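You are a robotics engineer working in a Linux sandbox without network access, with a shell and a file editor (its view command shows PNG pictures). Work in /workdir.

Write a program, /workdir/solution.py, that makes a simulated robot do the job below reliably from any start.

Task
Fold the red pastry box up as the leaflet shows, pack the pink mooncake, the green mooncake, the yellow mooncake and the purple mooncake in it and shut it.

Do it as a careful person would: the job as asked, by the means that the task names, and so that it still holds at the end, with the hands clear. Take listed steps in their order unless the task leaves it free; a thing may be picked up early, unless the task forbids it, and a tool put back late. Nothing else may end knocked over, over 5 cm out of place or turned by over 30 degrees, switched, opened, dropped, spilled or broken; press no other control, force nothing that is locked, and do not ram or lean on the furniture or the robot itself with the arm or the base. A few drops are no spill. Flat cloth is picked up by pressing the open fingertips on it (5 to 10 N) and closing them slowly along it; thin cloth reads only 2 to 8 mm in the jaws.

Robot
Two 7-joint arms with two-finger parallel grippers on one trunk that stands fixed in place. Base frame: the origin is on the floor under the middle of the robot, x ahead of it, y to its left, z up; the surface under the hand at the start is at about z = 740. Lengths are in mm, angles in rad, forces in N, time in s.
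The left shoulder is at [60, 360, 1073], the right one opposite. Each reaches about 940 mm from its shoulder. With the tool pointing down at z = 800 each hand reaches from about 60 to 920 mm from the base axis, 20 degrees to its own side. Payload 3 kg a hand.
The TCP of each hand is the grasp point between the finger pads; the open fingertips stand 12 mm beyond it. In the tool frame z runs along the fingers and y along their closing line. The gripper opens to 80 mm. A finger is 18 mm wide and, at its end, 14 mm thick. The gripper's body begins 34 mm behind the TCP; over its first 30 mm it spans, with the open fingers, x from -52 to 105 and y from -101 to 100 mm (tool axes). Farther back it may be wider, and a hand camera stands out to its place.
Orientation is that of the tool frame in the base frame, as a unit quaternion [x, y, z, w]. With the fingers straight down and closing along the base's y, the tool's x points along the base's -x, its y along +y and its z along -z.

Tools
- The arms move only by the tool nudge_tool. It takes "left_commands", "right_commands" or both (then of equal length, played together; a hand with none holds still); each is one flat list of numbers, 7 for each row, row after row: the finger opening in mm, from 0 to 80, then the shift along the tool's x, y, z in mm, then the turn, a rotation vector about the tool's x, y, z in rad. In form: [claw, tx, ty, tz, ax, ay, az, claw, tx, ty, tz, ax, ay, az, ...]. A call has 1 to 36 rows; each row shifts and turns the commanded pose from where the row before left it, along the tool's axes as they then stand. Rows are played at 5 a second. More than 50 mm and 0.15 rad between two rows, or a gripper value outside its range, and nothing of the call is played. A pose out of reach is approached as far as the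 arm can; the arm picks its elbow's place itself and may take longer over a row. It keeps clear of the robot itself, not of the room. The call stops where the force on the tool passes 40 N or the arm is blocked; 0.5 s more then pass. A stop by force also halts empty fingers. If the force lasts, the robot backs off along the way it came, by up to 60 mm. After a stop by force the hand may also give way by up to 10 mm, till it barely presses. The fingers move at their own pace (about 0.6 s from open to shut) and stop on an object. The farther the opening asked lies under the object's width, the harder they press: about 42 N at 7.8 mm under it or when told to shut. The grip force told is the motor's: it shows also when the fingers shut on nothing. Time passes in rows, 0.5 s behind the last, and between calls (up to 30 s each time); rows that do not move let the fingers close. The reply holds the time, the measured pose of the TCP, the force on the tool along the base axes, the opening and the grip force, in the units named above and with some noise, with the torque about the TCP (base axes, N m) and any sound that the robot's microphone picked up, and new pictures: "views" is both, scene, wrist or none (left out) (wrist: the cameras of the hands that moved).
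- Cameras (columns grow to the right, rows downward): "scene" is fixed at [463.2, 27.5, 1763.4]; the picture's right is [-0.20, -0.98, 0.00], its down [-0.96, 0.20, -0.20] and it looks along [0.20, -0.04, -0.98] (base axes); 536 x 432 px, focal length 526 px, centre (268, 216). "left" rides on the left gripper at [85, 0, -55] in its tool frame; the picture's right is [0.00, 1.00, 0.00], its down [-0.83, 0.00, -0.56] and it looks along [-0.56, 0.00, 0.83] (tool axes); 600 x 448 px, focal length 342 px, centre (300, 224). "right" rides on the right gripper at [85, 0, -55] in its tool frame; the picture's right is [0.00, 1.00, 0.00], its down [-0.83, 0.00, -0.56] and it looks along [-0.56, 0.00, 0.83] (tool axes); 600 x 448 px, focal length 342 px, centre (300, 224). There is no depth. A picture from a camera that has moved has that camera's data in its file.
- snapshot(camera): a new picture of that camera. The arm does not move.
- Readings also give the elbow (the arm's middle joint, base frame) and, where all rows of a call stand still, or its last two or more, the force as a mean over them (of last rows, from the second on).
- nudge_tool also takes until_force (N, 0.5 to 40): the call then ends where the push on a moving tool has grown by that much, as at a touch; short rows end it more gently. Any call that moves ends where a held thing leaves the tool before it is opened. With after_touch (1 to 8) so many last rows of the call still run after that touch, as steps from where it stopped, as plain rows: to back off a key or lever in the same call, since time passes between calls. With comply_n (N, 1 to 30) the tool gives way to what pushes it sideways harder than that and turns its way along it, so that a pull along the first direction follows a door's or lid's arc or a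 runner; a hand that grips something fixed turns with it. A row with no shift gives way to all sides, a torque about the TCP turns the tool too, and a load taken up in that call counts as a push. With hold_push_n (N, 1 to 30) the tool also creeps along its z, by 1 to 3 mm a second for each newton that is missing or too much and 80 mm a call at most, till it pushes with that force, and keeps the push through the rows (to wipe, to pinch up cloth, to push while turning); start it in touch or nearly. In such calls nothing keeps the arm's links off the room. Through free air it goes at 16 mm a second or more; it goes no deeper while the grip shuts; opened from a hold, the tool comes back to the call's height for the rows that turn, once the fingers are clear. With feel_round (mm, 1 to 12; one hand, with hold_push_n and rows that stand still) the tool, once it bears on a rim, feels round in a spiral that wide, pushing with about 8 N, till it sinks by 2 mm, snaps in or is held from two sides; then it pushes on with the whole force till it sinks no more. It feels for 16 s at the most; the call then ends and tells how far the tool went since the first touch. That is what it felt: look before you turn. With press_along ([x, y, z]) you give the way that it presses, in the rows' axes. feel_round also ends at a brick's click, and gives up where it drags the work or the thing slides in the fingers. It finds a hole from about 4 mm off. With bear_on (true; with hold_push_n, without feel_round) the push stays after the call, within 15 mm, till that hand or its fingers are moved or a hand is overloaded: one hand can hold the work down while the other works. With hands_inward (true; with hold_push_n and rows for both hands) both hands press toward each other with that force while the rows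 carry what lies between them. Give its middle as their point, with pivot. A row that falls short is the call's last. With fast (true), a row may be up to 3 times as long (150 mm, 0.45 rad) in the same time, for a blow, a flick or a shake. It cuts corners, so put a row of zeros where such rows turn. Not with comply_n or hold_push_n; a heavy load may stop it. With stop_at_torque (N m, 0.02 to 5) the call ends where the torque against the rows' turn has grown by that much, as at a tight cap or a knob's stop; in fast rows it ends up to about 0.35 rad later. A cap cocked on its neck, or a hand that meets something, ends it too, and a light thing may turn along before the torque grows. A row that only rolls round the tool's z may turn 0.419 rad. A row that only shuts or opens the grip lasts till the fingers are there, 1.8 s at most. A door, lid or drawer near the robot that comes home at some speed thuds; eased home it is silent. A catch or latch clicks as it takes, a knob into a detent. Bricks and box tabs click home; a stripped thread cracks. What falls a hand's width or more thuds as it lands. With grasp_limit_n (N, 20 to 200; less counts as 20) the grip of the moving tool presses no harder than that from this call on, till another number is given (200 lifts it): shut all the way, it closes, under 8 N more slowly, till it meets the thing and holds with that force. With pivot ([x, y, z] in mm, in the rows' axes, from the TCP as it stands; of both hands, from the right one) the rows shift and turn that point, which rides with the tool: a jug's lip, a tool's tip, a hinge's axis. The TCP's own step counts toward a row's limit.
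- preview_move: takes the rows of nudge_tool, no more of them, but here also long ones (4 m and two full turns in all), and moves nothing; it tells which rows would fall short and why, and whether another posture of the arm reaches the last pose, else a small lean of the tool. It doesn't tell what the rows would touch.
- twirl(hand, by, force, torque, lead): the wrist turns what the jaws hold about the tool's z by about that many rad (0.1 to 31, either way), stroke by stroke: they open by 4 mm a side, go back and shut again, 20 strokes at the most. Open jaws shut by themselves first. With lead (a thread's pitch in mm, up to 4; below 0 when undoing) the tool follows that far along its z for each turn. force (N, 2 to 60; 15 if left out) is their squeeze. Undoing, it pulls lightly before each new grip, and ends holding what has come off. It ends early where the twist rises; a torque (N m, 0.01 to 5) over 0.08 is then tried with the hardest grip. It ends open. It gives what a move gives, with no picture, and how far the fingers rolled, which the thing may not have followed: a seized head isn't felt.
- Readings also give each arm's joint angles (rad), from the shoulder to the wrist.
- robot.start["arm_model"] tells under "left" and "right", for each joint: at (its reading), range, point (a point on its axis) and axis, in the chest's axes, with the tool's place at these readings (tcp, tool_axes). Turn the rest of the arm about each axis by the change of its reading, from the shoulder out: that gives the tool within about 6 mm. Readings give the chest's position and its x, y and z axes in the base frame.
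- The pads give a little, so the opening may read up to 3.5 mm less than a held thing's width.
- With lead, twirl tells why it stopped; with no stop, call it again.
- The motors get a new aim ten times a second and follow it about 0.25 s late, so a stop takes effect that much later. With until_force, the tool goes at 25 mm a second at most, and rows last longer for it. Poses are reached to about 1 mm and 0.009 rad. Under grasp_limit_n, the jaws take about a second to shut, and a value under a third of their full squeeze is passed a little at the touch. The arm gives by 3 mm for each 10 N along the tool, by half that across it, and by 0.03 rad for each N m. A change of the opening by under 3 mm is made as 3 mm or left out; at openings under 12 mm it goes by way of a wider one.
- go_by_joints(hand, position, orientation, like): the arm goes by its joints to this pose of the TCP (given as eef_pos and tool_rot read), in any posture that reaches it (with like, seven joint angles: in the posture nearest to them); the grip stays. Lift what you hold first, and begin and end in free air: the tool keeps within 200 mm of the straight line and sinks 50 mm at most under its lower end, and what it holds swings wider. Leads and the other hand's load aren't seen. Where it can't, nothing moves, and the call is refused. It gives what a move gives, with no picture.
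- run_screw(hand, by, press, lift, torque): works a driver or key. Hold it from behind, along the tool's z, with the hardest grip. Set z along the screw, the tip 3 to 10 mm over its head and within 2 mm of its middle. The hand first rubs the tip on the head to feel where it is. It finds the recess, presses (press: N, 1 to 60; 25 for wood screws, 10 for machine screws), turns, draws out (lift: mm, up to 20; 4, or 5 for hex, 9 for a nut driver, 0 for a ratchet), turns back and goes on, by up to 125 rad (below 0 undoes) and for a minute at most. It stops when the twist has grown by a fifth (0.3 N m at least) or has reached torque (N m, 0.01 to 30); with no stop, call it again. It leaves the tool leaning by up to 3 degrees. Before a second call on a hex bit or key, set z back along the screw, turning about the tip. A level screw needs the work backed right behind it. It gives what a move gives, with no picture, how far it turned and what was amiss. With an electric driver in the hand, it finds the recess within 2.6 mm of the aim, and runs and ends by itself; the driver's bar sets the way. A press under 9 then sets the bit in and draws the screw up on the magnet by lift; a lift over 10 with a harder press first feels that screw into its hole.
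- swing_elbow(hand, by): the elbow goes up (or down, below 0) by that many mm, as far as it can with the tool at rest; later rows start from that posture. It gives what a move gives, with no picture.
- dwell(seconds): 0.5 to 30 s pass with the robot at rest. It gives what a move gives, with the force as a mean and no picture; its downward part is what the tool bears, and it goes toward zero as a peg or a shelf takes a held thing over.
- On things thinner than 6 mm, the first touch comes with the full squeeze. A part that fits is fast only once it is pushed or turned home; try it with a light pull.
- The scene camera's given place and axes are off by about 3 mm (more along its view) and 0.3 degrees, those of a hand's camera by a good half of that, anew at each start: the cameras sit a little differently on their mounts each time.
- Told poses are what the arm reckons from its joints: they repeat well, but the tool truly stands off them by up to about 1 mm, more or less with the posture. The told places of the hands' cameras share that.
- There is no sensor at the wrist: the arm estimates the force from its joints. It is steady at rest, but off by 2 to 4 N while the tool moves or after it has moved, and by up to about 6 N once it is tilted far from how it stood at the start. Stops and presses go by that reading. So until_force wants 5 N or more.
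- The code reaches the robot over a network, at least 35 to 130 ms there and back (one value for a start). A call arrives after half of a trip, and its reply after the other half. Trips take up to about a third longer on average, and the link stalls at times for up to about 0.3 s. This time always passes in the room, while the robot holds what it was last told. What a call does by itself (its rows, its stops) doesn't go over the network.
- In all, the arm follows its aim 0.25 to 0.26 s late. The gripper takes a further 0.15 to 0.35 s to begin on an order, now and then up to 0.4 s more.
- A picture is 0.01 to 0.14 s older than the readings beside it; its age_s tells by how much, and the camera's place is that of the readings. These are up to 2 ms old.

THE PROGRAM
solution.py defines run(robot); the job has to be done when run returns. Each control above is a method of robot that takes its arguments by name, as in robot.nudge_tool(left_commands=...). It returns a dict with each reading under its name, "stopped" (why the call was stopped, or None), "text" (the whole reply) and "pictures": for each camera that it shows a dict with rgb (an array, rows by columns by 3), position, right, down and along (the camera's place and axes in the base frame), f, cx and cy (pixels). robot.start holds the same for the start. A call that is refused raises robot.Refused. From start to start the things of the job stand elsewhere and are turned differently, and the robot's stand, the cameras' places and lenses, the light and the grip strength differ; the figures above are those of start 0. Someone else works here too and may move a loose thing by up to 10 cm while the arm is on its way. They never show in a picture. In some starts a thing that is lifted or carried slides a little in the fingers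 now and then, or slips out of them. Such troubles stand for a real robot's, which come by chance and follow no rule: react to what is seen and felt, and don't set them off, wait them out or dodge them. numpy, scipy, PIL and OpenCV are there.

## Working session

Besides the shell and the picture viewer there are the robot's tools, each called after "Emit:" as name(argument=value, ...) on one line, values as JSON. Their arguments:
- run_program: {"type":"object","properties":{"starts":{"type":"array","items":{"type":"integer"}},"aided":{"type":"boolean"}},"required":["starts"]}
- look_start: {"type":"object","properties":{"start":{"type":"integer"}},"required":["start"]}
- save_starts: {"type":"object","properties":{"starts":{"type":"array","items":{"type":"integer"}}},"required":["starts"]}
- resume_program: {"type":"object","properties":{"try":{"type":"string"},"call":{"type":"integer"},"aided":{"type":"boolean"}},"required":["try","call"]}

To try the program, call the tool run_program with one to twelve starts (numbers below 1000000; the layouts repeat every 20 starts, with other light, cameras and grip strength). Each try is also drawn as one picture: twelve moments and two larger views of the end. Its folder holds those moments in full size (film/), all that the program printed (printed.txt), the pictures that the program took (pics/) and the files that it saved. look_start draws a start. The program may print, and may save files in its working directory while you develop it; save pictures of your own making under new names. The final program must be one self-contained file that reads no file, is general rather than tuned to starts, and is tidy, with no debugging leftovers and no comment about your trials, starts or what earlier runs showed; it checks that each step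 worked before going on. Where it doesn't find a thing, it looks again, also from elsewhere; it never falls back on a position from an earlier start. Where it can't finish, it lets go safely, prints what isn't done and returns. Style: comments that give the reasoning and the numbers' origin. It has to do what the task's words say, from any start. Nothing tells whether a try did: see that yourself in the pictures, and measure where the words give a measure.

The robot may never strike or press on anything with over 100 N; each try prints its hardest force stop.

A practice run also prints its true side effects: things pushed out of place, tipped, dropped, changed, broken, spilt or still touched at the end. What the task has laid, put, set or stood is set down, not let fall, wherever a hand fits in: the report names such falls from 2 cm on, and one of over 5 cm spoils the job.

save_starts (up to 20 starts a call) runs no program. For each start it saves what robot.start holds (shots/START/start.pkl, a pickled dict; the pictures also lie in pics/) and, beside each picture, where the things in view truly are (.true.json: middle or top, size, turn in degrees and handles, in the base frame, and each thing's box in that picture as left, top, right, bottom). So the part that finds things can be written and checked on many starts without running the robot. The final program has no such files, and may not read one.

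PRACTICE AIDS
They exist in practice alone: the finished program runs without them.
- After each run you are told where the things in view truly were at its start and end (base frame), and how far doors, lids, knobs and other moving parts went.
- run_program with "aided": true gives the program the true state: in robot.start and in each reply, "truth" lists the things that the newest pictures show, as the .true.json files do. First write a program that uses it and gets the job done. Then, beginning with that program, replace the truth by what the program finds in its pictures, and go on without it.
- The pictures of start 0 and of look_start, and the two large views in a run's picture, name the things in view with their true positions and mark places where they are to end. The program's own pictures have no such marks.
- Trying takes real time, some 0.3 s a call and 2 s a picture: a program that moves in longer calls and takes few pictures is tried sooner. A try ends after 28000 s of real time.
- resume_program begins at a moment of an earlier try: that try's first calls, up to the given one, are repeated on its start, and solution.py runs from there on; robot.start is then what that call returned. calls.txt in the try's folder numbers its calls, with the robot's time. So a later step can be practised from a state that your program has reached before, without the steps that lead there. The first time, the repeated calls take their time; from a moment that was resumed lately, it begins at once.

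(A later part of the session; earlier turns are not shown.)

```bash
cd /workdir && cat src/e_job.py
```

```text
# ------------------------------------------------------------------------------------- the job

# Four cakes lie 7 apart round the middle of the tray, which the doubled front wall shifts by 2.
SPOTS = [np.array([u, 2.0 + v]) for u in (-27, 27) for v in (-27, 27)]
CARRY_Z = RIM + CAKE_HEIGHT / 2 + 9  # fingertips at this height take a cake over the rim

def finger_on_card(length, angle):
    """Where a fingertip holds a panel at this angle, 12 short of its end: (inside its crease, z).

    Up to upright the panel's end slides along the finger's slanting outer face (0.32 mm per mm);
    beyond, the tip bears on the panel's back.
    """
    slant = 12 * 0.32
    if angle <= 90:
        return (2 - length) * cos(angle) - 1.5 * sin(angle) - slant, length * sin(angle) - 10.5
    r = length - 12
    return (-r * cos(angle) - 1.5 * sin(angle) - slant * max(0, 1 - (angle - 90) / 18),
            1.5 + r * sin(angle) - 1.5 * cos(angle))


def outer_edge(box, R, w, way):
    """The tool's point at the tip of the outer face of the finger that lies toward `way`."""
    return 0, (w / 2 + FINGER) * np.sign(R[:, 1] @ box.way(*way)), TIP


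class Job:
    def __init__(self, robot):
        self.rig = Rig(robot)
        self.box = self.board = self.leaflet = None
        self.cakes = {}  # colour: the middle of the cake, as last seen

    # --- looking

    def survey(self):
        """Find everything, and take the cameras' errors out by fitting several views at once."""
        rig = self.rig
        # From 330 over the board the two hand cameras together cover all that the arms reach.
        for x, y in ((430, 230), (330, 180), (520, 300)):
            rig.travel({h: Pose(np.array([x, s * y, 1080.0]), pointing_down([-1, 0, 0]), 80)
                        for h, s in zip(HANDS, (1, -1))})
            views = [rig.view(camera) for camera in MOUNT_SPREAD]
            self.box, agreeing = fit_box(views, search_box(views, Box(580, 0, 90), 320, range(0, 360, 4)))
            if agreeing > 200:
                break
        else:
            raise Trouble("the flat box is not to be seen")
        self.board = find_board(views, self.box)
        self.leaflet = find_leaflet(views, self.board)
        # A mount's error turns with the hand while the blank stays, which tells the two apart.
        wide = list(views)
        for turn in (50, 0):
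            rig.travel({h: self.lookout(h, turn) for h in HANDS})
            views += [rig.view(h) for h in HANDS]
        self.box, _ = fit_box(views, self.box, calibrate=True)
        self.note_cakes(wide)

    def lookout(self, hand, turn=0, back=0):
        """A pose 200 over the hand's end of the box, from where its camera looks along it."""
        end, v = (1, 230 + back) if hand == self.box.rear else (-1, -60 - back)
        camera = sin(turn), end * cos(turn)
        # Seen from the board's frame the pose stays the same distance from the leaflet.
        return self.box.pose((41 * camera[0] - 20, v + 41 * camera[1], 200), self.box.tool(camera), 80)

    def refit(self, views, creases=()):
        """Bring the box's model up to date; returns how far it was off."""
        before = box = self.box
        for _ in range(2):
            for crease in creases:
                box = box.folded({crease: likeliest_angle(views, box, crease)})
            box, agreeing = fit_box(views, box, creases)
            if agreeing > 0.35 * sum(len(outline_points(v, box)[0]) for v in views):
                break
            box = before
            for shift, turn in ((130, 30), (30, 6)):
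                box = search_box(views, box, shift, box.place[2] + np.linspace(-turn, turn, 13))
        else:
            raise Trouble("the box is not to be seen")
        self.box = box
        return max(np.linalg.norm(box.point(0, v) - before.point(0, v)) for v in (-END_V, FLAP_V))

    def look(self, hands=HANDS, creases=(), back=0):
        self.rig.travel({h: self.lookout(h, back=back) for h in hands})
        self.refit([self.rig.view(h) for h in hands], creases)

    def expect(self, angles):
        self.box = self.box.folded(angles)

    def overview(self, u=-110, v=200):
        """Look over the whole board from the robot's side."""
        ends = zip(HANDS, np.array([v, -v]) * np.sign(self.board.v[1]))
        self.rig.travel({h: Pose(self.board.point(u, end, 280), pointing_down(-self.board.u), 80)
                         for h, end in ends})
        views = [self.rig.view(h) for h in HANDS]
        self.refit(views)
        return self.note_cakes(views)

    def cake_height(self, place):
        """The height of the middle of a cake that lies at this place."""
        on_card = cKDTree(card_points(self.box)[:, :2]).query(self.box.local(place)[:2])[0] < 15
        return cake_seat(self.board, place)[0] + CARD * on_card

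    def sighting(self, views, colour):
        """The cake's middle by the picture that shows it best; None if none shows over half."""
        found = [find_cake(v, colour, self.board, self.leaflet, self.cake_height) for v in views]
        found = [f for f in found if f and f[1] > 0.55]
        return min(found, key=lambda f: abs(f[1] - 1))[0] if found else None

    def note_cakes(self, views):
        seen = {c: place for c in CAKES if (place := self.sighting(views, c)) is not None}
        self.cakes.update(seen)
        return seen

    # --- making room and holding

    def make_room(self, poses, on_board=()):
        """Slide the box over the board until the hands can take the poses that `poses()` lists."""
        rig = self.rig
        for _ in range(3):
            self.overview()
            box, hand = self.box, self.box.rear
            # The jaws lie along the lid, so that the hand's body stays clear of raised wings.
            grip = box.pose((0, DRAG_V, CARD), box.tool((-1, 0)), 80)
            loose = np.array([p for c, p in self.cakes.items() if not self.is_packed(c)])
            slide = plan_place(box, self.board, self.leaflet, loose, [*poses(), (hand, grip)], on_board)
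            if slide is None:
                return
            shift, turn = slide
            way = box.way(shift.real, shift.imag)
            about = np.cross(box.u, box.v) * turn
            rig.travel({hand: box.pose((0, DRAG_V, 15), grip.R, 80), box.front: self.parked(box.front)})
            # The pads grip card better than the card grips the board.
            rig.hold(hand, grip, 14)
            p, R, w = rig.aim[hand]
            rig.move(hand, *[Pose(p + way * k, turned(about * k) @ R, w) for k in np.arange(1, 9) / 8], step=8)
            rig.release(hand)
            origin = grip.p + way + turned(about) @ (box.origin - grip.p)
            self.box = Box(*origin[:2], box.place[2] + np.degrees(about[2]), box.angles)

    def parked(self, hand, y=None):
        """A pose that leaves the other hand room to work at y (if none is given, over the box)."""
        side = 1 if hand == "left" else -1
        y = self.box.origin[1] if y is None else y
        return Pose(np.array([400, side * np.clip(side * y + 330, 200, 720), 1040]),
                    pointing_down([-1, side, 0]), 80)

    def pin(self, hand, pose, force, sideways=(0, 0), back=0, creases=()):
        """Hold the card down at `pose()`, and let the other hand look where it lies then."""
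        other = HANDS[1 - HANDS.index(hand)]
        p, R, w = pose()
        self.rig.travel({hand: Pose(p + 15 * Z, R, w), other: self.lookout(other, back=back)}, clear=100)
        self.rig.hold(hand, pose(), force, self.box.way(*sideways))
        if self.refit([self.rig.view(other)], creases) > 8:
            raise Trouble("the box is not where it was")

    def feel_edge(self, hand, at, expected):
        """Lay the fingertip on the board and lean it on the card's edge.

        `at(s, z)` is the pose with the fingertip s inside the crease.  Returns how far inside of
        `expected` the edge lies, and the z at which the tip just touches the board.
        """
        rig = self.rig
        rig.travel({hand: at(expected - 6, 6)})
        for z in (-1.5, -3.5):
            rig.move(hand, at(expected - 6, z), step=1.7)
            if rig.give(hand)[2] > 0.5:
                break
        z += rig.give(hand)[2] - 0.1
        if not -2.5 < z < 2.0:
            raise Trouble("the fingertip did not come down on the board")
        inward, s = at(1, 0).p - at(0, 0).p, expected + 3
        for _ in range(4):
            rig.move(hand, at(s, z), step=1.5)
            held_back = -rig.give(hand) @ inward
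            if held_back > 3.2:  # some 10 N
                return s - held_back - expected, z
            s += 4.5 - max(held_back, 1)
        raise Trouble("the card's edge is not where it was seen")

    def prise(self, hand, at, length):
        """Lift a flat panel to 45 by leaning on its edge with about 12 N, which the pad grips."""
        off, z = self.feel_edge(hand, at, -length)
        self.rig.move(hand, *[at(off - length * cos(a) + 6 * (1 - a / 140), z + length * sin(a))
                              for a in range(3, 49, 3)])

    def crease(self, hand, at, length, top):
        """Get under a panel that stands a little open and bend it over to `top`.

        Card springs back: held for 3 s, a crease keeps about 0.63 of its bend beyond 11.  Past 142
        the panel nears the crease's limit, and the finger goes slowly.
        """
        rig = self.rig
        rig.move(hand, at(-length - 3, 5), at(6 - length, 6), at(9 - length, 14), step=8)
        angles = [*np.linspace(45, min(top, 142), 10), *np.arange(144, top + 0.5)]
        rig.move(hand, *[at(*finger_on_card(length, a)) for a in angles], step=12)
        rig.dwell(3)
        rig.move(hand, *[at(*finger_on_card(length, a)) for a in np.linspace(top, 65, 5)],
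                 at(-0.7 * length, 0.6 * length), at(-0.7 * length, 75), step=25)

    # --- folding, in the leaflet's order

    def side_panel(self, name, side, hinge, length, hold_v, top, least):
        """Stand a side wall or a lid wing up, while the rear hand holds the card at hold_v."""
        rig = self.rig

        def holding():
            # The hand leans away to leave the other one room.
            return self.box.pose((0, hold_v, CARD), self.box.tool((0, 1), (0, 25)), 80)

        def at(s, z, lean=0.0):
            R = self.box.tool((0, -1), (side * lean, 0))
            return self.box.pose((side * (hinge[0] - s), hinge[1], z), R, 0,
                                 outer_edge(self.box, R, 0, (-side, 0)))

        def prising(s, z):
            # On the far side the wrist leans inward at first, away from the leaflet.
            return at(s, z, -6 * max(1 - z / length, 0) if side > 0 else 0)

        self.make_room(lambda: [(self.box.rear, holding()), (self.box.front, prising(-length - 6, 0)),
                                (self.box.front, at(length, 15))],
                       [(side * (hinge[0] + length), hinge[1])])
        rear, front = self.box.rear, self.box.front
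        self.pin(rear, holding, 28, (-4, 0))
        for _ in range(3):
            if self.box.angles[name] < 20:
                self.prise(front, prising, length)
                rig.move(front, at(-length - 3, 0.55 * length), step=8)
            else:
                rig.travel({front: prising(-length - 3, 20)})
            self.crease(front, at, length, top)
            # Bent so far over, a wall pushes its ears against the card and splays them.
            ears = [c for c in CREASES if PANELS[c].parent == name]
            self.expect({name: 90, **dict.fromkeys(ears, -18)})
            self.look([front], [name, *ears])
            if self.box.angles[name] > least:
                return rig.release(rear)
        raise Trouble(f"the {name} does not stay up")

    def side_wall(self, side):
        self.side_panel(f"{SIDE_NAME[side]} wall", side, (SIDE_U, 45), WALL, 165, 168, 82)

    def wing(self, side):
        # A wing that leans outward would come down on the wall's rim when the lid shuts.
        self.side_panel(f"{SIDE_NAME[side]} wing", side, (WING_U, 193), WING, 313, 170, 88)

    def ears(self, end):
        """Take each ear at this end between the fingers, from above, and swing it in."""
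        rig = self.rig
        names = {s: f"{SIDE_NAME[s]} {'back' if end > 0 else 'front'} ear" for s in (1, -1)}
        hand, holder = (self.box.rear, self.box.front)[::end]

        def holding():
            return self.box.pose((0, -178 if end > 0 else 200, CARD), self.box.tool((0, -end)), 80)

        def fork(side, angle, w=4.0, z=31.5):
            """The fingers 43 from the ear's crease; of the wrist's two ways, the one with room."""
            def along(a, sense):
                way = np.array([-side * sin(a), end * cos(a)])
                return self.box.pose((*([side * SIDE_U, end * EAR_V] + 43 * way), z), self.box.tool(sense * way), w)

            middle, sense = min((abs(twist(hand, along(73, s))), s) for s in (1, -1))
            pose = along(angle, sense)
            turn = twist(hand, along(73, sense)) + wrapped(twist(hand, pose) - twist(hand, along(73, sense)))
            # Near its stop the wrist lags, and the jaws open enough to let the ear lie askew.
            lag = turn - np.clip(turn, -158, 158)
            return Pose(pose.p, turned(Z * np.radians(-lag)) @ pose.R, w + 0.4 * abs(lag))

        self.make_room(lambda: [(holder, holding())]
                       + [(hand, fork(s, a, w)) for s in names for a, w in ((-25, 56), (146, 4))])
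        self.pin(holder, holding, 20, creases=list(names.values()))
        for side, name in names.items():
            for _ in range(3):
                now = self.box.angles[name]
                if now > 60:
                    break
                rig.travel({hand: fork(side, now, 50)}, clear=75)
                rig.move(hand, fork(side, now))
                rig.move(hand, *[fork(side, a) for a in np.linspace(now, 146, 25)], step=15)
                rig.dwell(3)
                rig.move(hand, *[fork(side, a) for a in np.linspace(146, 88, 9)], fork(side, 88, 24))
                rig.move(hand, fork(side, 88, 24), fork(side, 88, 24, 75))
                # Folded in, an ear shows red on red; one that was missed still sticks out.
                self.expect({name: 82})
                self.look([hand], [name])
            else:
                raise Trouble(f"the {name} does not stay in")
        rig.release(holder)

    def front_wall(self):
        """Raise the front wall, turn its inner half down over the ears and press the tabs home."""
        rig = self.rig

        def holding(w=0, z=43):
            # Inside the tray there is no room, so the rear hand takes the far wall by its rim.
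            return self.box.pose((SIDE_U, 58, z), self.box.tool((0, 1), (0, 40)), w, (0, 0, 6))

        def inner(v, z, w=0):
            R = self.box.tool((-1, 0))
            return self.box.pose((0, v, z), R, w, outer_edge(self.box, R, w, (0, 1)))

        def astride(v, z, w):
            return self.box.pose((0, v, z), self.box.tool((-1, 0)), w)

        self.make_room(lambda: [(self.box.rear, holding()), (self.box.front, inner(INNER_END_V - 6, 0)),
                                (self.box.front, inner(-33, 14, 40))], [(0, INNER_END_V)])
        rear, front = self.box.rear, self.box.front
        rig.travel({rear: holding(30), front: self.lookout(front)}, clear=100)
        rig.move(rear, holding())
        rig.move(rear, holding(z=38), step=2)
        self.refit([rig.view(front)])
        off, z = self.feel_edge(front, inner, INNER_END_V)
        # The three panels rise as one; the radius is 4 short of their length, to keep the grip.
        rig.move(front, *[inner(off - END_V - (106 - a / 30) * cos(a), z + (106 - a / 30) * sin(a))
                          for a in range(2, 73, 2)])
        # Upright, the wall stops at the ears and its upper half tips inward.  Then one finger keeps
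        # the wall up from outside while the other one takes the inner half over and down.
        rig.move(front, inner(-102, 84), *[inner(-82, 83, 40)] * 3, inner(-66, 77, 40), inner(-56, 68, 40),
                 inner(-37.5, 61, 40), step=8)
        rig.move(front, inner(-37.5, 25, 40), inner(-33, 14, 40), step=6)
        rig.move(front, *[astride(-70, 14, 26)] * 3, *[astride(-73, 14, 0)] * 6, *[astride(-77, 14, 0)] * 6)
        # The front wall's top pulls the side walls upright by their ears, so they are set free.
        rig.move(rear, holding(z=42))
        rig.move(rear, holding(24, 42))
        rig.move(rear, holding(24, 110), step=20)
        # Pinched and drawn down, the inner half drives its tabs into their slots.
        rig.heard = ""
        for v in (-78, -79.5, -76.5, -78):
            for z in (9, 6, 3, 0, -2):
                rig.move(front, astride(v, z, 0), step=1.5)
                if "click" in rig.heard:
                    break
            else:
                rig.move(front, astride(v, 12, 0), *[astride(v, 12, 14)] * 3, *[astride(v, 16, 0)] * 6, step=4)
                continue
            break
        # The palm then presses the wall's top level, with some 28 N.
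        rig.move(front, astride(-78, 9, 0), *[astride(-78, 9, 30)] * 4)
        rig.move(front, astride(-78, -1, 30), step=2)
        rig.move(front, astride(-78, 90, 30))
        self.expect({c: 90 for c in CREASES if "front" in c or c in ("wall top", "inner wall")})
        self.look(HANDS, ["front wall"])
        if abs(self.box.angles["front wall"] - 90) > 8:
            raise Trouble("the front wall's tabs did not take")

    def back_ear(self, side):
        """Pinch a back ear toward its wall, so that it rests inside where the back wall comes."""
        rig = self.rig

        def at(inside, gap, outer=86, z=28):
            """One finger outside the wall at u = outer, the other one `gap` from the wall."""
            return self.box.pose((side * (outer + SIDE_U - gap) / 2, EAR_V + FINGER_HALF - inside, z),
                                 self.box.tool((0, 1)), outer - SIDE_U + gap)

        self.make_room(lambda: [(self.box.rear, at(42, 17)), (self.box.rear, at(-18, 38))])
        rear, front = self.box.rear, self.box.front
        rig.travel({rear: at(-18, 38), front: self.parked(front)})
        rig.move(rear, at(28, 38), at(36, 30, 83), at(42, 22, 80), *[at(42, 17, 79)] * 2, step=6)
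        rig.dwell(3)
        rig.move(rear, at(40, 26, 82), at(28, 38), at(-6, 38), at(-6, 38, z=75), step=12)
        self.expect({f"{SIDE_NAME[side]} back ear": 93})

    def lid_flap(self):
        """The lid has no catch: its flap holds it by rubbing, so the flap must rest short of square."""
        rig = self.rig

        def holding():
            return self.box.pose((0, 141, CARD), self.box.tool((0, -1)), 80)

        def prising(s, z):
            R = self.box.tool((-1, 0), (0, np.interp(z, [13, 31], [-4, 5])))
            return self.box.pose((0, FLAP_V - s, z), R, 0, outer_edge(self.box, R, 0, (0, -1)))

        def bending(s, z):
            # Turned side-on and leaning back, the hand can pass over the crease beside the other one.
            R = self.box.tool((0, 1), (0, np.interp(s, [-25, 20], [0, 28])))
            return self.box.pose((0, FLAP_V - s, z), R, 0, (-FINGER_HALF, 0, TIP))

        self.make_room(lambda: [(self.box.front, holding())] + [
            (self.box.rear, pose) for pose in (prising(-FLAP - 12, 0), bending(-FLAP - 3, 5),
                                               bending(*finger_on_card(FLAP, 130)))], [(0, FLAP_V + FLAP)])
        rear, front = self.box.rear, self.box.front
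        self.pin(front, holding, 26, (0, 4), back=70)
        top = 130
        for _ in range(3):
            if self.box.angles["flap"] < 20:
                self.prise(rear, prising, FLAP)
                rig.move(rear, prising(-FLAP - 12, 31), step=15)
            rig.travel({rear: bending(-FLAP - 3, 20)}, clear=50)
            self.crease(rear, bending, FLAP, top)
            self.expect({"flap": 74})
            self.look([rear], ["flap"], back=70)
            if self.box.angles["flap"] > 64:
                return rig.release(front)
            top += 8
        raise Trouble("the flap does not stay up")
```

```bash
cd /workdir && cat src/f_pack.py; cat dev.py; cat solution.py; cat lg
```

```text
    # --- packing

    def is_packed(self, colour):
        return (colour in self.cakes
                and np.abs(self.box.local(self.cakes[colour])[:2]).max() < SIDE_U - CAKE_RADIUS)

    def setting(self, hand, spot, z, w):
        """The pose over a spot in the tray.

        With the jaws on a diagonal the fingers find room in the corners and between the cakes.
        """
        poses = [self.box.pose((*spot, z), self.box.tool((u, v)), w) for u in (-1, 1) for v in (-1, 1)]
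        return min(poses, key=lambda pose: abs(twist(hand, pose)))

    def free_spots(self):
        taken = [self.box.local(self.cakes[c])[:2] for c in CAKES if self.is_packed(c)]
        return [s for s in SPOTS if all(np.linalg.norm(s - t) > 2 * CAKE_RADIUS - 8 for t in taken)]

    def seek(self, colour):
        for u, v in ((-110, 200), (-200, 260), (-40, 280), (-110, 140)):
            if colour in self.overview(u, v):
                return
        raise Trouble(f"the {colour} mooncake is not to be seen")

    def grasp_for(self, colour, hands=HANDS):
        """The hand that gets at the cake and the tray best, and its pose round the cake."""
        cake = self.cakes[colour]
        others = [p for c, p in self.cakes.items() if c != colour]
        options = []
        for hand in hands:
            merit, pose = plan_grasp(hand, cake, cake_seat(self.board, cake)[1], self.box, self.leaflet, others)
            farthest = max(stretch(hand, p, -Z) for p in (pose.p, self.box.point(0, 0, 30)))
            options.append((merit - max(farthest - LONGEST_STRETCH, 0) - farthest / 20, hand, pose))
        return max(options, key=lambda option: option[0])[1:]

    def pick(self, colour):
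        """Close in on the cake by sight, grip it lightly and lift it; returns the hand."""
        rig = self.rig
        hand, pose = self.grasp_for(colour)
        other = HANDS[1 - HANDS.index(hand)]
        side = 1 if other == "left" else -1
        rig.travel({other: self.parked(other, side * max(side * pose.p[1], side * self.box.origin[1]))})
        for height in (80, 35, 35, 35):
            rig.travel({hand: Pose(pose.p + height * Z, *pose[1:])}, clear=70 if height > 35 else 0)
            cake, before = self.sighting([rig.view(hand)], colour), self.cakes[colour]
            if cake is None:
                raise Trouble(f"the {colour} mooncake is not where it was")
            self.cakes[colour] = cake
            moved = np.linalg.norm(cake - before)
            if moved > 8:
                raise Trouble(f"the {colour} mooncake has moved")
            pose = Pose(cake + TIP * Z, *pose[1:])
            if height == 35 and moved < 3:
                break
        rig.move(hand, pose, step=12)
        # The cake meets the pads at an opening of about 46.3.  Each mm less presses some 5 N harder,
        # and it dents at 7, so the jaws are asked for a little less at a time.
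        for w in (45.5, 44.8, 44.1):
            rig.move(hand, pose._replace(w=56))
            rig.move(hand, pose._replace(w=w))
            if rig.reply[f"{hand}_grasp_force"] > 0.8:
                break
        rig.move(hand, rig.raised(hand, CARRY_Z), step=15)
        self.check_held(hand, colour)
        return hand

    def check_held(self, hand, colour):
        view, (p, R, _) = self.rig.view(hand), self.rig.measured(hand)
        due = np.zeros(view.size, np.uint8)
        cv2.fillConvexPoly(due, cv2.convexHull(np.int32(cake_silhouette(view, p + TIP * R[:, 2]))), 1)
        if view.shows(colour)[due > 0].mean() < 0.5:
            raise Trouble(f"the {colour} mooncake is not in the hand")
        return view

    def pack(self, colour):
        rig = self.rig
        self.seek(colour)
        if self.is_packed(colour):
            return
        hand = self.pick(colour)
        spots = self.free_spots()
        if not spots:
            raise Trouble("the tray has no free place")
        # Each hand fills its own end of the tray first.
        spot = min(spots, key=lambda s: s[1] * (-1 if hand == self.box.rear else 1) - s[0] / 10)
        w = rig.aim[hand].w
        rig.travel({hand: self.setting(hand, spot, CARRY_Z, w)}, clear=CARRY_Z)
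        self.refit([self.check_held(hand, colour), rig.view("scene")])
        low = CARD + CAKE_HEIGHT / 2
        rig.move(hand, self.setting(hand, spot, CARRY_Z, w), self.setting(hand, spot, low + 10, w), step=12)
        rig.move(hand, self.setting(hand, spot, low - 0.5, w), step=3)
        rig.move(hand, self.setting(hand, spot, low - 0.5, 54))
        rig.move(hand, self.setting(hand, spot, 90, 54), step=15)
        self.seek(colour)
        if not self.is_packed(colour):
            raise Trouble(f"the {colour} mooncake is not in the box")

    # --- shutting

    def rim_hold(self, z=RIM + 1.5):
        """The front hand on the front wall's top, leaning out of the lid's way."""
        return self.box.pose((0, -79, z), self.box.tool((0, -1), (0, -45)), 60, (FINGER_HALF, 0, TIP))

    def behind_lid(self, v, z, lean):
        """Shut fingers behind the lid, by the edge of their tips that points to the tray."""
        return self.box.pose((0, v, z), self.box.tool((0, 1), (0, lean)), 0, (-FINGER_HALF, 0, TIP))

    def across_lid(self, place, lean, w):
        """The jaws along the box, by the inner edge of the fingertip nearer to the front."""
        R = self.box.tool((-1, 0), (0, lean))
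        return self.box.pose((0, *place), R, w, (0, -w / 2 * np.sign(R[:, 1] @ self.box.v), TIP))

    def room_to_pack_and_shut(self):
        def poses():
            rear, front = self.box.rear, self.box.front
            return ([(h, self.setting(h, s, 14, 54)) for h in HANDS for s in SPOTS]
                    + [(front, self.rim_hold()), (rear, self.behind_lid(290, 35, 38)),
                       (rear, self.across_lid((10, 56), 8, 80)), (rear, self.across_lid((20, 110), 45, 80))])

        self.make_room(poses)

    def back_wall(self):
        """Break the back wall's crease in, lifting the lid by its near wing; the lid then stays ajar."""
        rig, box = self.rig, self.box
        u = -WING_U - 27 * cos(box.angles["near wing"])

        def at(angle, w, up=0):
            # The grip lies 123 from the crease and 27 up the wing; the wrist turns along in part.
            r = 123 + min(angle / 10, 1)
            place = u, END_V + r * cos(angle) - 27 * sin(angle), 1.5 + r * sin(angle) + 27 * cos(angle) + up
            return box.pose(place, box.tool((0, 1), (0, -0.6 * angle)), w, (0, 0, 3))

        rig.travel({box.rear: at(0, 24)})
        rig.move(box.rear, at(0, 0))
        rig.move(box.rear, *[at(a, 0) for a in range(4, 57, 4)])
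        rig.dwell(3)
        rig.move(box.rear, at(56, 20))
        rig.move(box.rear, at(56, 20, 40))

    def raise_lid(self):
        """Feel for the lid's end from behind and push the back wall upright and the lid over."""
        rig, hand = self.rig, self.box.rear
        rig.travel({hand: self.behind_lid(310, 170, 10)})
        rig.travel({hand: self.behind_lid(290, 35, 38)}, clear=0)
        for v in np.arange(287.5, 255, -2.5):
            rig.move(hand, self.behind_lid(v, 35, 38))
            held_back = rig.give(hand) @ self.box.v
            if held_back > 1.5:
                break
        else:
            raise Trouble("the lid's end was not felt")
        # The end touches the finger's slanting back, `up` from its tip and 207.5 from the crease.
        tip, finger = np.array([v + held_back - END_V, 33.5]), np.array([sin(38), cos(38)])
        up = -tip @ finger + np.sqrt((tip @ finger) ** 2 - tip @ tip + 207.5 ** 2)
        start = np.degrees(np.arctan2(*(tip + up * finger)[::-1]))

        def at(wall, bend, r, lean):
            """The fingertip r along the lid, the back wall at `wall` and the lid bent by `bend`."""
            lid = wall + bend
            slope = max(lid, 90 - lean)
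            return self.behind_lid(
                END_V + WALL * cos(wall) + LID * cos(lid) + 1.5 * sin(lid) - (LID - r) * cos(slope),
                1.5 + WALL * sin(wall) + LID * sin(lid) - 1.5 * cos(lid) - (LID - r) * sin(slope), lean)

        rig.move(hand, *[at(a, min(8, a - start + 3), np.interp(a, [start, 50, 60, 88], [LID - up, 128, 128, 96]),
                            np.interp(a, [45, 75], [38, 48])) for a in np.linspace(start, 90, 16)[1:]])
        rig.move(hand, *[at(90, bend, 96, np.interp(bend, [20, 50], [48, 40])) for bend in range(11, 51, 3)])

    def lower_lid(self):
        """One finger presses the lid down, its mate keeps the back wall up; the other hand tucks the flap."""
        rig, box = self.rig, self.box
        rear, front = box.rear, box.front

        def on_lid(ajar, r):
            return np.array([END_V - r * cos(ajar) + 1.5 * sin(ajar), RIM + 0.2 + r * sin(ajar) + 1.5 * cos(ajar)])

        def clamp(ajar, gap=0.3):
            """One fingertip behind the back wall, 47 high, and the other one, 80 away, on the lid."""
            heel, way = np.array([END_V + 1.5 + gap, 47.0]), np.array([-cos(ajar), sin(ajar)])
            off = on_lid(ajar, 0) - heel
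            toe = on_lid(ajar, -off @ way + np.sqrt((off @ way) ** 2 - off @ off + 80 ** 2))
            return self.across_lid(toe, np.degrees(np.arctan2(toe[1] - heel[1], heel[0] - toe[0])), 80)

        def tucking(v, z):
            return box.pose((0, v, z), box.tool((0, -1), (0, -38)), 60, (-FINGER_HALF, 0, TIP))

        rig.move(rear, self.across_lid(on_lid(40, 87), 40, 0))
        rig.move(rear, *[self.across_lid(on_lid(40, 87 - 3 * k), 40, 16 * k) for k in (1, 2, 3, 4, 5, 5)])
        rig.move(rear, clamp(40, 4), clamp(38, 2), clamp(35, 1.5), clamp(33, 1))
        rig.move(front, self.rim_hold(61), tucking(-100, 80), tucking(-112, 90), step=10)
        rig.move(rear, *[clamp(ajar) for ajar in np.linspace(31, 20, 6)])
        # At 20 the flap's end hangs just over the front wall: it is pushed in and goes down behind it.
        rig.move(front, tucking(-85, 88), tucking(-65, 84), step=4)
        rig.play({front: [tucking(-65 - 0.65 * k, 84 - 3.1 * k) for k in range(1, 6)],
                  rear: [clamp(20 - 1.3 * k) for k in range(1, 6)]})
        rig.move(front, tucking(-82, 72), tucking(-115, 85), step=6)
        rig.move(rear, *[clamp(ajar) for ajar in np.linspace(12, -3, 10)])
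        rig.dwell(4)
        rig.move(rear, clamp(0, 2), clamp(3, 4), step=2)
        rig.move(rear, rig.raised(rear, 75), step=5)

    def shut(self):
        self.overview()
        self.pin(self.box.front, self.rim_hold, 22)
        self.back_wall()
        self.raise_lid()
        self.lower_lid()
        self.expect({"back wall": 90, "lid": 90, "flap": 87})
        self.rig.dwell(5)
        self.look(HANDS, ["lid"])
        if abs(self.box.angles["lid"] - 90) > 5:
            raise Trouble("the lid does not stay shut")

    # --- the whole

    def let_go(self):
        """Take both hands up and off the work."""
        for hand in HANDS:
            self.rig.settle(hand)
            self.rig.move(hand, self.rig.raised(hand, 120), step=12)

    def steps(self):
        yield "looking the table over", self.survey
        for side in (-1, 1):
            yield f"the {SIDE_NAME[side]} side wall", partial(self.side_wall, side)
        yield "the front ears", partial(self.ears, -1)
        yield "the back ears", partial(self.ears, 1)
        yield "the front wall", self.front_wall
        for side in (-1, 1):
            yield f"setting the {SIDE_NAME[side]} back ear", partial(self.back_ear, side)
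        for side in (-1, 1):
            yield f"the {SIDE_NAME[side]} lid wing", partial(self.wing, side)
        yield "the lid's flap", self.lid_flap
        yield "placing the box for packing", self.room_to_pack_and_shut
        for colour in CAKES:
            yield f"packing the {colour} mooncake", partial(self.pack, colour)
        yield "shutting the box", self.shut

    def attempt(self, name, step):
        for _ in range(3):
            try:
                step()
                return True
            except Trouble as trouble:
                print(f"{name}: {trouble}")
                self.let_go()
        return False


def run(robot):
    job = Job(robot)
    steps = list(job.steps())
    for done, (name, step) in enumerate(steps):
        if not job.attempt(name, step):
            print("Not done:", ", ".join(name for name, _ in steps[done:]))
            return
    print("The box is folded, packed and shut.")
"""dev wrapper: proxy robot that logs, saves views with truth"""
import sys,pickle,inspect,numpy as np,os
np.set_printoptions(precision=1,suppress=True,linewidth=200)
def log(*a):
    with open('log.txt','a') as f: f.write(' '.join(str(x) for x in a)+'\n')
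def ii(x): return ','.join('%d'%round(a) for a in x)
SH={'inner wall':'IW','wall top':'WT','front wall':'FW','left lid wing':'lW','right lid wing':'rW','right front ear':'rFE','left front ear':'lFE','right back ear':'rBE','left back ear':'lBE','lid flap':'FL','lid':'LID','back wall':'BW','right side':'rS','left side':'lS'}
KNOWN={'stopped','text','t','chest position','chest axes','pictures','truth','heard','taken'}
class Proxy:
    def __init__(s,robot,save=True):
        s.r=robot; s.start=robot.start; s.Refused=robot.Refused; s.T={}; s.now={}; s.old={}; s.n=0; s.rig=None; s.save=save; s.note(robot.start); s.age={}
    def note(s,rep):
        s.now={}
        for t in rep.get('truth') or []:
            n=t['name'].replace('red pastry box','').strip(); n=SH.get(n,n or 'box'); s.T[n]=t; s.now[n]=t
    def state(s):
        o=[]
        for k in SH.values():
            if k in s.now and abs(s.now[k]['now']-s.old.get(k,0))>1.9: s.old[k]=s.now[k]['now']; o.append(f"{k}={s.old[k]:.0f}")
        b=s.now.get('box')
        if b:
            q=np.array([*b['centre'],b['yaw']%360,b['tilt']])
            if abs(q-s.old.get('box',0)).max()>1: s.old['box']=q; o.append('box=%.0f,%.0f,%.0f,%.0f,t%.0f'%tuple(q))
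        for k,t in s.now.items():
            if k.endswith('mooncake') and 'goal' not in k:
                q=np.array([*t['centre'],t['tilt']])
                if abs(q-s.old.get(k,0)).max()>2: s.old[k]=q; o.append(k[:2]+'=%.0f,%.0f,%.0f,t%.0f'%tuple(q))
        return ' '.join(o)
    def pose(s):
        """true x,y,heading from the newest truth"""
        N=s.now
        if 'box' not in N: return None
        t=N['box']; a=np.radians(t['yaw']); A=[(0,0)];B=[t['centre'][:2]]
        flat=abs(N.get('BW',{'now':9})['now'])<2
        for n,q,ok in (('FW',(0,-81.5),1),('BW',(0,81.5),1),('rS',(76.5,0),1),('lS',(-76.5,0),1),('LID',(0,134.7),flat),('FL',(0,287.6),flat)):
            if n in N and ok: A.append(q);B.append(N[n]['pivot'][:2])
        A=np.array(A)@[1,1j];B=np.array(B)@[1,1j]
        r=((B-B.mean())*np.conj(A-A.mean())).sum()+3000*np.exp(1j*a); r/=abs(r); o=B.mean()-r*A.mean()
        return np.array([o.real,o.imag,np.degrees(np.angle(r))+90])
    def where(s):
        o=[]; f=sys._getframe(2)
        while f:
            if f.f_code.co_filename.endswith('box.py') and f.f_code.co_name not in ('play','move','run','view','<listcomp>','<lambda>','attempt','<dictcomp>'): o.append((f.f_code.co_name,f.f_lineno))
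            f=f.f_back
        return '<'.join(n for n,_ in o[:2])+(':%d'%o[0][1] if o else '')
    def __getattr__(s,name):
        def call(**kw):
            rep=getattr(s.r,name)(**kw); s.n+=1
            if name=='preview_move': return rep
            s.note(rep); o=f"{s.n} {s.where()} t{rep.get('t',0):.0f}"
            if name=='snapshot':
                o+=' '+kw['camera']
                if s.save: pickle.dump(dict(cam=kw['camera'],pic=rep['pictures'][kw['camera']],truth=s.now,pose=s.pose(),where=s.where(),read={k:v for k,v in rep.items() if k[:4] in('left','righ')}),open(f'v{s.n:03d}.pkl','wb'))
            for h in ('left','right') if name!='snapshot' else ():
                F=np.array(rep[h+'_wrist_force']); moved=h+'_commands' in kw
                if s.rig and name!='snapshot' and (moved or np.linalg.norm(F)>8):
                    o+=f" {h[0] if moved else '('+h[0]} e{ii(np.array(rep[h+'_eef_pos'])-s.rig.aim[h].p)} F{ii(F)}"
                    if moved and (rep[h+'_grasp_force']>.5 and s.rig.aim[h].w>1 or abs(rep[h+'_width']-s.rig.aim[h].w)>1): o+=f" w{rep[h+'_width']}/{rep[h+'_grasp_force']}"
            for k in rep:
                if k not in KNOWN and k[:4] not in ('left','righ'): o+=f' {k}={rep[k]}'
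            if rep.get('heard'): o+=' heard='+rep['heard']
            if rep['stopped']: o+=' STOP '+rep['stopped'][:100]
            log(o,'|',s.state())
            return rep
        return call
def load(robot,save=True):
    M={'__name__':'box'}; src=open('/workdir/box.py').read().replace('    return (shift[best], turn[best]) if','    globals()["LACK"]=(lack[stay],np.flatnonzero(spare[stay]<0)); return (shift[best], turn[best]) if'); exec(compile(src,'/workdir/box.py','exec'),M)
    P=Proxy(robot,save); init=M['Rig'].__init__
    def new(self,r): init(self,r); P.rig=self
    M['Rig'].__init__=new; M['print']=lambda *a:(log('PRINT',*a),print(*a)); M['log']=log; M['P']=P
    return M,P
def true_angles(P,box):
    far='r' if np.cos(np.radians(P.T['box']['yaw']))>0 else 'l'; near='l' if far=='r' else 'r'
    N={'front wall':'FW','wall top':'WT','inner wall':'IW','back wall':'BW','lid':'LID','flap':'FL'}
    for s,k in (('near',near),('far',far)): N.update({s+' wall':k+'S',s+' wing':k+'W',s+' front ear':k+'FE',s+' back ear':k+'BE'})
    return {n:P.T[k]['now'] for n,k in N.items() if k in P.T}
def main(robot,first=0,last=99,setup=None,tries=None):
    M,P=load(robot); Job=M['Job']; refit=Job.refit; plan=M['plan_place']
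    def refit2(self,views,creases=()):
        r=refit(self,views,creases); tp=P.pose(); o='FIT moved %.1f'%r
        if tp is not None:
            e=self.box.place-tp; A=true_angles(P,self.box); o+=' err %.1f,%.1f,%.1f '%(e[0],e[1],M['wrapped'](e[2]))
            o+=' '.join('%s %.0f(%.0f)'%(c,self.box.angles[c],A.get(c,-999)) for c in creases)
        else: o+=' '+' '.join('%s %.0f'%(c,self.box.angles[c]) for c in creases)
        log(o); pickle.dump(dict(place=self.box.place,angles=self.box.angles,mounts=self.rig.mounts,board=self.board.place,leaflet=self.leaflet.place,cakes=self.cakes),open(f's{P.n:03d}.pkl','wb'))
        return r
    def plan2(*a):
        r=plan(*a); log('PLAN',r and '%.0f,%.0f,%.0fdeg'%(r[0].real,r[0].imag,np.degrees(r[1])),'lack',*M['LACK']); return r
    Job.refit=refit2; M['plan_place']=plan2
    job=Job(P)
    if setup: setup(M,P,job)
    for i,(name,step) in list(enumerate(job.steps()))[first:last]:
        log('STEP',i,name,'call',P.n)
        if not job.attempt(name,step): log('FAILED',name); break
        if i==0: log('FIT survey err',job.box.place-P.pose() if P.pose() is not None else '', 'leaflet',job.board.local(job.leaflet.origin),list(job.cakes))
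    else: log('DONE')
    P.snapshot(camera='scene')
def restore(run,n):
    def setup(M,P,job):
        import glob
        f=[f for f in sorted(glob.glob(f'/workdir/runs/{run}/s[0-9]*.pkl')) if int(f[-7:-4])<=n][-1]; S=pickle.load(open(f,'rb'))
        job.box=M['Box'](*S['place'],S['angles']); job.board=M['Frame'](*S['board']); job.leaflet=M['Frame'](*S['leaflet']); job.cakes=S['cakes']; P.n=n
        for c in S['mounts']: job.rig.mounts[c][:]=S['mounts'][c]
        for h in M['HANDS']: job.rig.aim[h]=job.rig.measured(h)._replace(w=float(np.clip(round(job.rig.measured(h).w),0,80)))
    return setup
import sys; sys.path.insert(0,'/workdir')
import dev
def run(robot):
    def setup(M,P,job):
        dev.restore('056_start3',94)(M,P,job); job.expect({'near back ear':-18,'far back ear':-18})
    dev.main(robot,4,setup=setup)
#!/bin/bash
for d in $(ls -d /workdir/runs/*/ | sort | tail -${1:-1}); do echo $d; cut -c1-${W:-200} $d/log.txt | grep -E "${G:-.}"; tail -5 $d/printed.txt; done
```

```bash
cd /workdir && ls runs | tail -5; sed -n 1,200p runs/057_start3/log.txt | cut -c1-170 | awk '/STEP 6/,0' | head -130
```

```text
054_start5
054_start6
055_start5
056_start3
057_start3
STEP 6 setting the near back ear call 147
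148 travel<overview:601 t308 l e1,0,0 F1,0,-1 r e0,1,1 F1,2,-1 | 
149 overview<make_room:834 t0 left | 
150 overview<make_room:834 t0 right | 
FIT moved 1.2 err -1.3,0.3,0.2 
PLAN None lack 0.0 []
151 travel<back_ear:601 t313 l e0,-1,2 F0,0,-2 r e-2,0,-1 F-1,0,1 | 
152 back_ear:1097 t316 r e0,1,0 F2,-1,0 | rBE=96 box=581,150,750,176,t0
153 dwell<back_ear:539 t320 | 
154 back_ear:1099 t322 r e0,0,0 F2,1,1 | rBE=82
STEP 7 setting the far back ear call 154
155 travel<overview:601 t327 l e0,-1,1 F0,0,0 r e-1,0,-1 F1,0,4 | 
156 overview<make_room:834 t0 left | 
157 overview<make_room:834 t0 right | 
FIT moved 42.1 err -1.2,0.3,0.2 
PLAN None lack 0.0 []
158 travel<back_ear:601 t332 l e-1,0,-1 F0,1,-1 r e1,0,0 F2,0,1 | 
159 back_ear:1097 t335 r e0,1,0 F0,-2,3 | lBE=95 box=580,188,750,180,t0
160 dwell<back_ear:539 t338 | 
161 back_ear:1099 t341 r e0,1,1 F1,-2,0 | lBE=82
STEP 8 the near lid wing call 161
162 travel<overview:601 t345 l e1,-1,0 F0,0,-2 r e0,0,0 F2,0,2 | 
163 overview<make_room:834 t0 left | 
164 overview<make_room:834 t0 right | 
FIT moved 40.7 err -1.5,-1.8,-0.0 
PLAN None lack 0.0 []
165 travel<pin:601 t350 l e0,-1,0 F0,-1,-1 r e1,0,1 F1,0,1 | 
166 hold<pin:613 t351 r e-1,0,1 F2,-3,1 | 
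167 hold<pin:616 t352 r e1,1,10 F-3,-3,24 | 
168 hold<pin:618 t353 r e4,2,12 F4,2,26 | 
169 pin<side_panel:893 t0 left | 
FIT moved 2.1 err -0.1,-0.2,0.0 
170 travel<feel_edge:601 t357 l e0,0,1 F0,0,0 (r e3,2,12 F3,1,26 | 
171 feel_edge<prise:905 t359 l e0,0,2 F0,0,1 (r e3,2,12 F4,1,26 | 
172 feel_edge<prise:913 t361 l e-3,0,0 F-8,0,-1 (r e3,1,12 F4,-1,26 | box=584,188,750,179,t0
173 feel_edge<prise:913 t362 l e-3,0,0 F-11,2,0 (r e4,1,12 F4,-2,26 | box=586,187,750,179,t0
174 prise<side_panel:923 t365 l e-3,0,-1 F-8,3,-1 (r e5,0,12 F7,-3,26 | rW=38 box=598,185,752,177,t1
175 side_panel<wing:967 t367 l e1,-1,1 F0,1,1 (r e5,0,12 F6,-3,26 | rW=14 box=597,185,750,177,t0
176 crease<side_panel:933 t369 l e-1,-1,0 F-3,0,-3 (r e5,0,12 F6,-3,27 | rW=22 box=595,185,751,177,t0
177 crease<side_panel:935 t376 l e2,-1,4 F0,0,5 (r e4,0,12 F5,-4,26 | rW=159
178 crease<side_panel:935 t377 l e2,-1,4 F0,0,5 (r e4,0,12 F5,-4,26 | 
179 dwell<crease:539 t381 (r e4,0,12 F4,-4,26 | 
180 crease<side_panel:937 t383 l e0,-1,0 F0,0,-1 (r e4,0,12 F5,-4,26 | rW=93
181 travel<look:601 t386 l e1,-1,0 F0,1,-1 (r e4,0,12 F4,-4,26 | box=593,185,750,177,t0
182 look<side_panel:824 t0 left | 
FIT moved 17.2 err -0.1,-0.7,0.0 near wing 122(93)
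183 release<side_panel:625 t387 r e0,0,-1 F1,-2,0 | 
184 release<side_panel:626 t389 r e-1,0,0 F0,-2,0 | 
STEP 9 the far lid wing call 184
185 travel<overview:601 t393 l e1,-1,0 F0,0,-2 r e-2,1,1 F2,-2,1 | 
186 overview<make_room:834 t0 left | 
187 overview<make_room:834 t0 right | 
FIT moved 1.9 err -1.2,0.1,0.0 
PLAN None lack 0.0 []
188 travel<pin:601 t399 l e0,-1,0 F1,0,-1 r e0,1,-1 F1,-2,2 | 
189 hold<pin:613 t399 r e0,0,0 F2,0,2 | 
190 hold<pin:616 t400 r e2,1,10 F1,1,22 | 
191 hold<pin:618 t401 r e3,0,12 F1,0,27 | 
192 pin<side_panel:893 t0 left | 
FIT moved 1.6 err -0.1,-0.6,-0.1 
193 travel<feel_edge:601 t405 l e-1,-1,0 F0,0,-2 (r e3,0,12 F1,0,27 | 
194 feel_edge<prise:905 t407 l e0,-1,1 F-2,2,2 (r e3,0,12 F2,0,27 | 
195 feel_edge<prise:913 t409 l e3,0,0 F8,-1,-1 (r e3,0,12 F2,0,27 | box=591,185,750,178,t0
196 feel_edge<prise:913 t410 l e4,1,1 F9,0,-2 (r e3,0,12 F1,1,27 | box=589,185,750,178,t0
197 feel_edge<prise:913 t411 l e4,1,1 F10,1,-2 (r e2,0,12 F0,0,28 | box=587,185,750,178,t0
198 prise<side_panel:923 t414 l e3,3,1 F8,4,-1 (r e1,0,12 F-4,-2,28 | lW=46 box=581,186,751,179,t0
199 side_panel<wing:967 t416 l e1,0,0 F-2,0,0 (r e1,0,12 F-3,-2,28 | lW=19 box=584,186,750,179,t0
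200 crease<side_panel:933 t418 l e2,-1,0 F2,0,-2 (r e1,0,12 F-3,-2,28 | lW=30
201 crease<side_panel:935 t426 l e1,-1,4 F-2,0,5 (r e2,0,12 F-2,-1,27 | lW=160 box=586,186,750,178,t0
202 crease<side_panel:935 t427 l e1,-1,3 F-1,0,4 (r e2,0,12 F-2,-1,27 | 
203 dwell<crease:539 t430 (r e2,0,12 F-1,-1,27 | lW=162
204 crease<side_panel:937 t433 l e1,0,0 F-1,1,-2 (r e2,0,12 F-1,-1,27 | lW=95
205 travel<look:601 t436 l e2,0,-1 F1,-1,-2 (r e2,0,12 F-1,-1,27 | 
206 look<side_panel:824 t0 left | 
FIT moved 6.3 err -0.6,-0.2,-0.7 far wing 95(95)
207 release<side_panel:625 t437 r e0,1,0 F2,-2,1 | box=588,186,750,178,t0
208 release<side_panel:626 t438 r e0,-1,0 F2,-1,0 | 
STEP 10 the lid's flap call 208
209 travel<overview:601 t443 l e1,-1,-1 F0,0,0 r e0,0,0 F2,-1,1 | 
210 overview<make_room:834 t0 left | 
211 overview<make_room:834 t0 right | 
FIT moved 3.0 err -1.6,0.1,0.2 
PLAN None lack 0.0 []
212 travel<pin:601 t448 l e1,-1,1 F1,0,-1 r e0,0,0 F0,1,2 | 
213 hold<pin:613 t449 l e0,0,0 F1,0,-1 | 
214 hold<pin:616 t450 l e2,-1,6 F-2,1,11 | 
215 hold<pin:618 t451 l e3,0,12 F-5,7,26 | 
216 pin<lid_flap:893 t0 right | 
FIT moved 9.8 err -9.3,0.5,1.6 
PRINT the lid's flap: the box is not where it was
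217 let_go:1356 t454 l e-1,-1,-11 F1,0,-1 | 
218 let_go:1356 t454 r e0,0,0 F1,1,1 | 
219 travel<overview:601 t459 l e-1,0,-12 F0,0,-2 r e0,0,0 F2,0,2 | 
PRINT the lid's flap: the left hand did not get where it was sent
220 let_go:1356 t459 l e0,0,0 F0,0,-2 | 
221 let_go:1356 t460 r e0,0,0 F2,0,2 | 
222 travel<overview:601 t463 l e0,-1,0 F0,1,-2 r e-1,0,0 F2,2,0 | 
223 overview<make_room:834 t0 left | 
224 overview<make_room:834 t0 right | 
FIT moved 9.9 err -1.3,0.2,0.2 
PLAN None lack 0.0 []
225 travel<pin:601 t468 l e0,1,0 F-1,1,-1 r e0,1,0 F0,0,2 | 
226 hold<pin:613 t469 l e0,-1,0 F0,1,-1 | 
227 hold<pin:616 t470 l e1,-2,6 F0,2,12 | 
228 hold<pin:618 t471 l e1,-1,11 F-5,8,26 | 
229 pin<lid_flap:893 t0 right | 
FIT moved 10.8 err -9.9,0.9,1.7 
PRINT the lid's flap: the box is not where it was
230 let_go:1356 t474 l e-1,0,-12 F1,0,-2 | 
231 let_go:1356 t475 r e0,0,0 F-1,-1,1 | 
FAILED the lid's flap
232  t0 scene | 
```

```bash
cd /workdir && grep -n "def fronthold" -A22 job.py; grep -n "def tuck" -A28 job.py; cat lastpics.py mp.py ed.py; ls runs/057_start3 | head -60
```

```text
139:def fronthold(g,b,n=22):
140-    Rh=b.R((0,-1),(0,-45)); F=b.F
141-    Hd=lambda z: b.pose((0,-79,z),Rh,60,at=(9,0,12))
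142-    g.go(F,up(g,F,100)); g.go(F,*way(g,F,Hd(100)),tag='above')
143-    hold(g,F,Hd(56),n)
144-def backwall(g,b,top=56):
145-    h=b.L
146-    def W(a,w,dz=0):
147-        r=123+min(a/10,1); d=27
148-        return b.pose((-70,81.5+r*cos(a)-d*sin(a),1.5+r*sin(a)+d*cos(a)+dz),b.R((0,1),(0,-.6*a)),w,at=(0,0,3))
149-    g.go(h,*way(g,h,W(0,24,55)),W(0,24),step=25,tag='wing')
150-    g.go(h,W(0,0),tag='pinch')
151-    for a0 in (0,top/2): g.go(h,*[W(a,0) for a in np.linspace(a0,a0+top/2,8)[1:]],tag='lift')
152-    dw(g,3)
153-    g.go(h,W(top,20),tag='open'); g.go(h,W(top,20,40),tag='off'); g.snap()
154-def shut(g,b,part=0):
155-    F,L=b.F,b.L; h=L
156-    def P(v,z,lean=0): return b.pose((0,v,z),b.R((0,1),(0,lean)),0,at=(-9,0,12))
157-    def B(al,t2,r,lean):
158-        a=al+t2; k=max(a,90-lean)
159-        return P(81.5+53.2*cos(al)+153*cos(a)+1.5*sin(a)-(153-r)*cos(k),1.5+53.2*sin(al)+153*sin(a)-1.5*cos(a)-(153-r)*sin(k),lean)
160-    on=lambda e,r: np.array([81.5-r*cos(e)+1.5*sin(e),54.7+r*sin(e)+1.5*cos(e)])
161-    def A(q,lean,w):
133:def tuck(g,b,h,sg,ep=1,wend=18.5):
134-    R=b.R((0,ep))
135-    P=lambda d,q,o=86,z=28: b.pose((sg*(o+76.5-q)/2,ep*(78.3-d+9),z),R,o-76.5+q)
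136-    g.go(h,*way(g,h,P(-18,38,z=75)),P(-18,38),tag='straddle')
137-    g.go(h,P(28,38),P(36,30,83),P(42,22,80),P(42,wend-2.5,79),P(42,wend-2.5,79),step=6,tag='tuck'); dw(g,3); g.snap(h)
138-    g.go(h,P(40,26,82),P(28,38),P(-6,38),P(-6,38,z=75),step=12,tag='off'); g.snap(h)
139-def fronthold(g,b,n=22):
140-    Rh=b.R((0,-1),(0,-45)); F=b.F
141-    Hd=lambda z: b.pose((0,-79,z),Rh,60,at=(9,0,12))
142-    g.go(F,up(g,F,100)); g.go(F,*way(g,F,Hd(100)),tag='above')
143-    hold(g,F,Hd(56),n)
144-def backwall(g,b,top=56):
145-    h=b.L
146-    def W(a,w,dz=0):
147-        r=123+min(a/10,1); d=27
148-        return b.pose((-70,81.5+r*cos(a)-d*sin(a),1.5+r*sin(a)+d*cos(a)+dz),b.R((0,1),(0,-.6*a)),w,at=(0,0,3))
149-    g.go(h,*way(g,h,W(0,24,55)),W(0,24),step=25,tag='wing')
150-    g.go(h,W(0,0),tag='pinch')
151-    for a0 in (0,top/2): g.go(h,*[W(a,0) for a in np.linspace(a0,a0+top/2,8)[1:]],tag='lift')
152-    dw(g,3)
153-    g.go(h,W(top,20),tag='open'); g.go(h,W(top,20,40),tag='off'); g.snap()
154-def shut(g,b,part=0):
155-    F,L=b.F,b.L; h=L
156-    def P(v,z,lean=0): return b.pose((0,v,z),b.R((0,1),(0,lean)),0,at=(-9,0,12))
157-    def B(al,t2,r,lean):
158-        a=al+t2; k=max(a,90-lean)
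159-        return P(81.5+53.2*cos(al)+153*cos(a)+1.5*sin(a)-(153-r)*cos(k),1.5+53.2*sin(al)+153*sin(a)-1.5*cos(a)-(153-r)*sin(k),lean)
160-    on=lambda e,r: np.array([81.5-r*cos(e)+1.5*sin(e),54.7+r*sin(e)+1.5*cos(e)])
161-    def A(q,lean,w):
import glob,os,subprocess,sys
d=sorted(glob.glob('/workdir/runs/*/'))[-1]
n=int(sys.argv[1]); cam=sys.argv[2] if len(sys.argv)>2 else ''
fs=[os.path.basename(f)[:-4] for f in sorted(glob.glob(d+f'pics/*{cam}.png'))][-n:]
subprocess.run(['python3','/workdir/mp.py','4','.6']+fs)
import sys,glob,cv2,numpy as np,os
# montage of the newest run's pictures: mp.py [cols] [scale] [names...]
d=os.environ.get('D') or sorted(glob.glob('/workdir/runs/*/'))[-1]
cols=int(sys.argv[1]); k=float(sys.argv[2])
fs=[f for f in sorted(glob.glob(d+'/pics/*.png')) if not os.path.basename(f).startswith('000')]
if len(sys.argv)>3: fs=[f for f in fs if any(n in os.path.basename(f) for n in sys.argv[3:])]
ims=[]
for f in fs:
    im=cv2.imread(f)
    if 'scene' not in f: im=im[::-1,::-1].copy()
    im=cv2.resize(im,(int(600*k),int(448*k)),interpolation=cv2.INTER_AREA if k<1 else cv2.INTER_CUBIC); cv2.putText(im,os.path.basename(f)[:-4],(5,18),0,.6,(255,255,0),2); ims.append(im)
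while len(ims)%cols: ims.append(np.zeros_like(ims[0]))
cv2.imwrite('/workdir/v/a.png',np.vstack([np.hstack(ims[i:i+cols]) for i in range(0,len(ims),cols)]))
print([os.path.basename(f) for f in fs])
def sub(f,a,b,n=1):
    p='/workdir/src/'+f+'.py'; s=open(p).read(); assert s.count(a)>=1,(f,a[:60]); assert n==0 or s.count(a)==n,(s.count(a),a[:60]); open(p,'w').write(s.replace(a,b))
def between(f,a,b,new):
    p='/workdir/src/'+f+'.py'; s=open(p).read(); i=s.index(a); j=s.index(b,i) if b else len(s); open(p,'w').write(s[:i]+new+s[j:])
calls.txt
film
film.png
log.txt
pics
printed.txt
s097.pkl
s102.pkl
s110.pkl
s118.pkl
s123.pkl
s127.pkl
s147.pkl
s150.pkl
s157.pkl
s164.pkl
s169.pkl
s182.pkl
s187.pkl
s192.pkl
s206.pkl
s211.pkl
s216.pkl
s224.pkl
s229.pkl
solution.py
v096.pkl
v097.pkl
v102.pkl
v110.pkl
v118.pkl
v122.pkl
v123.pkl
v127.pkl
v146.pkl
v147.pkl
v149.pkl
v150.pkl
v156.pkl
v157.pkl
v163.pkl
v164.pkl
v169.pkl
v182.pkl
v186.pkl
v187.pkl
v192.pkl
v206.pkl
v210.pkl
v211.pkl
v216.pkl
v223.pkl
v224.pkl
v229.pkl
v232.pkl
```

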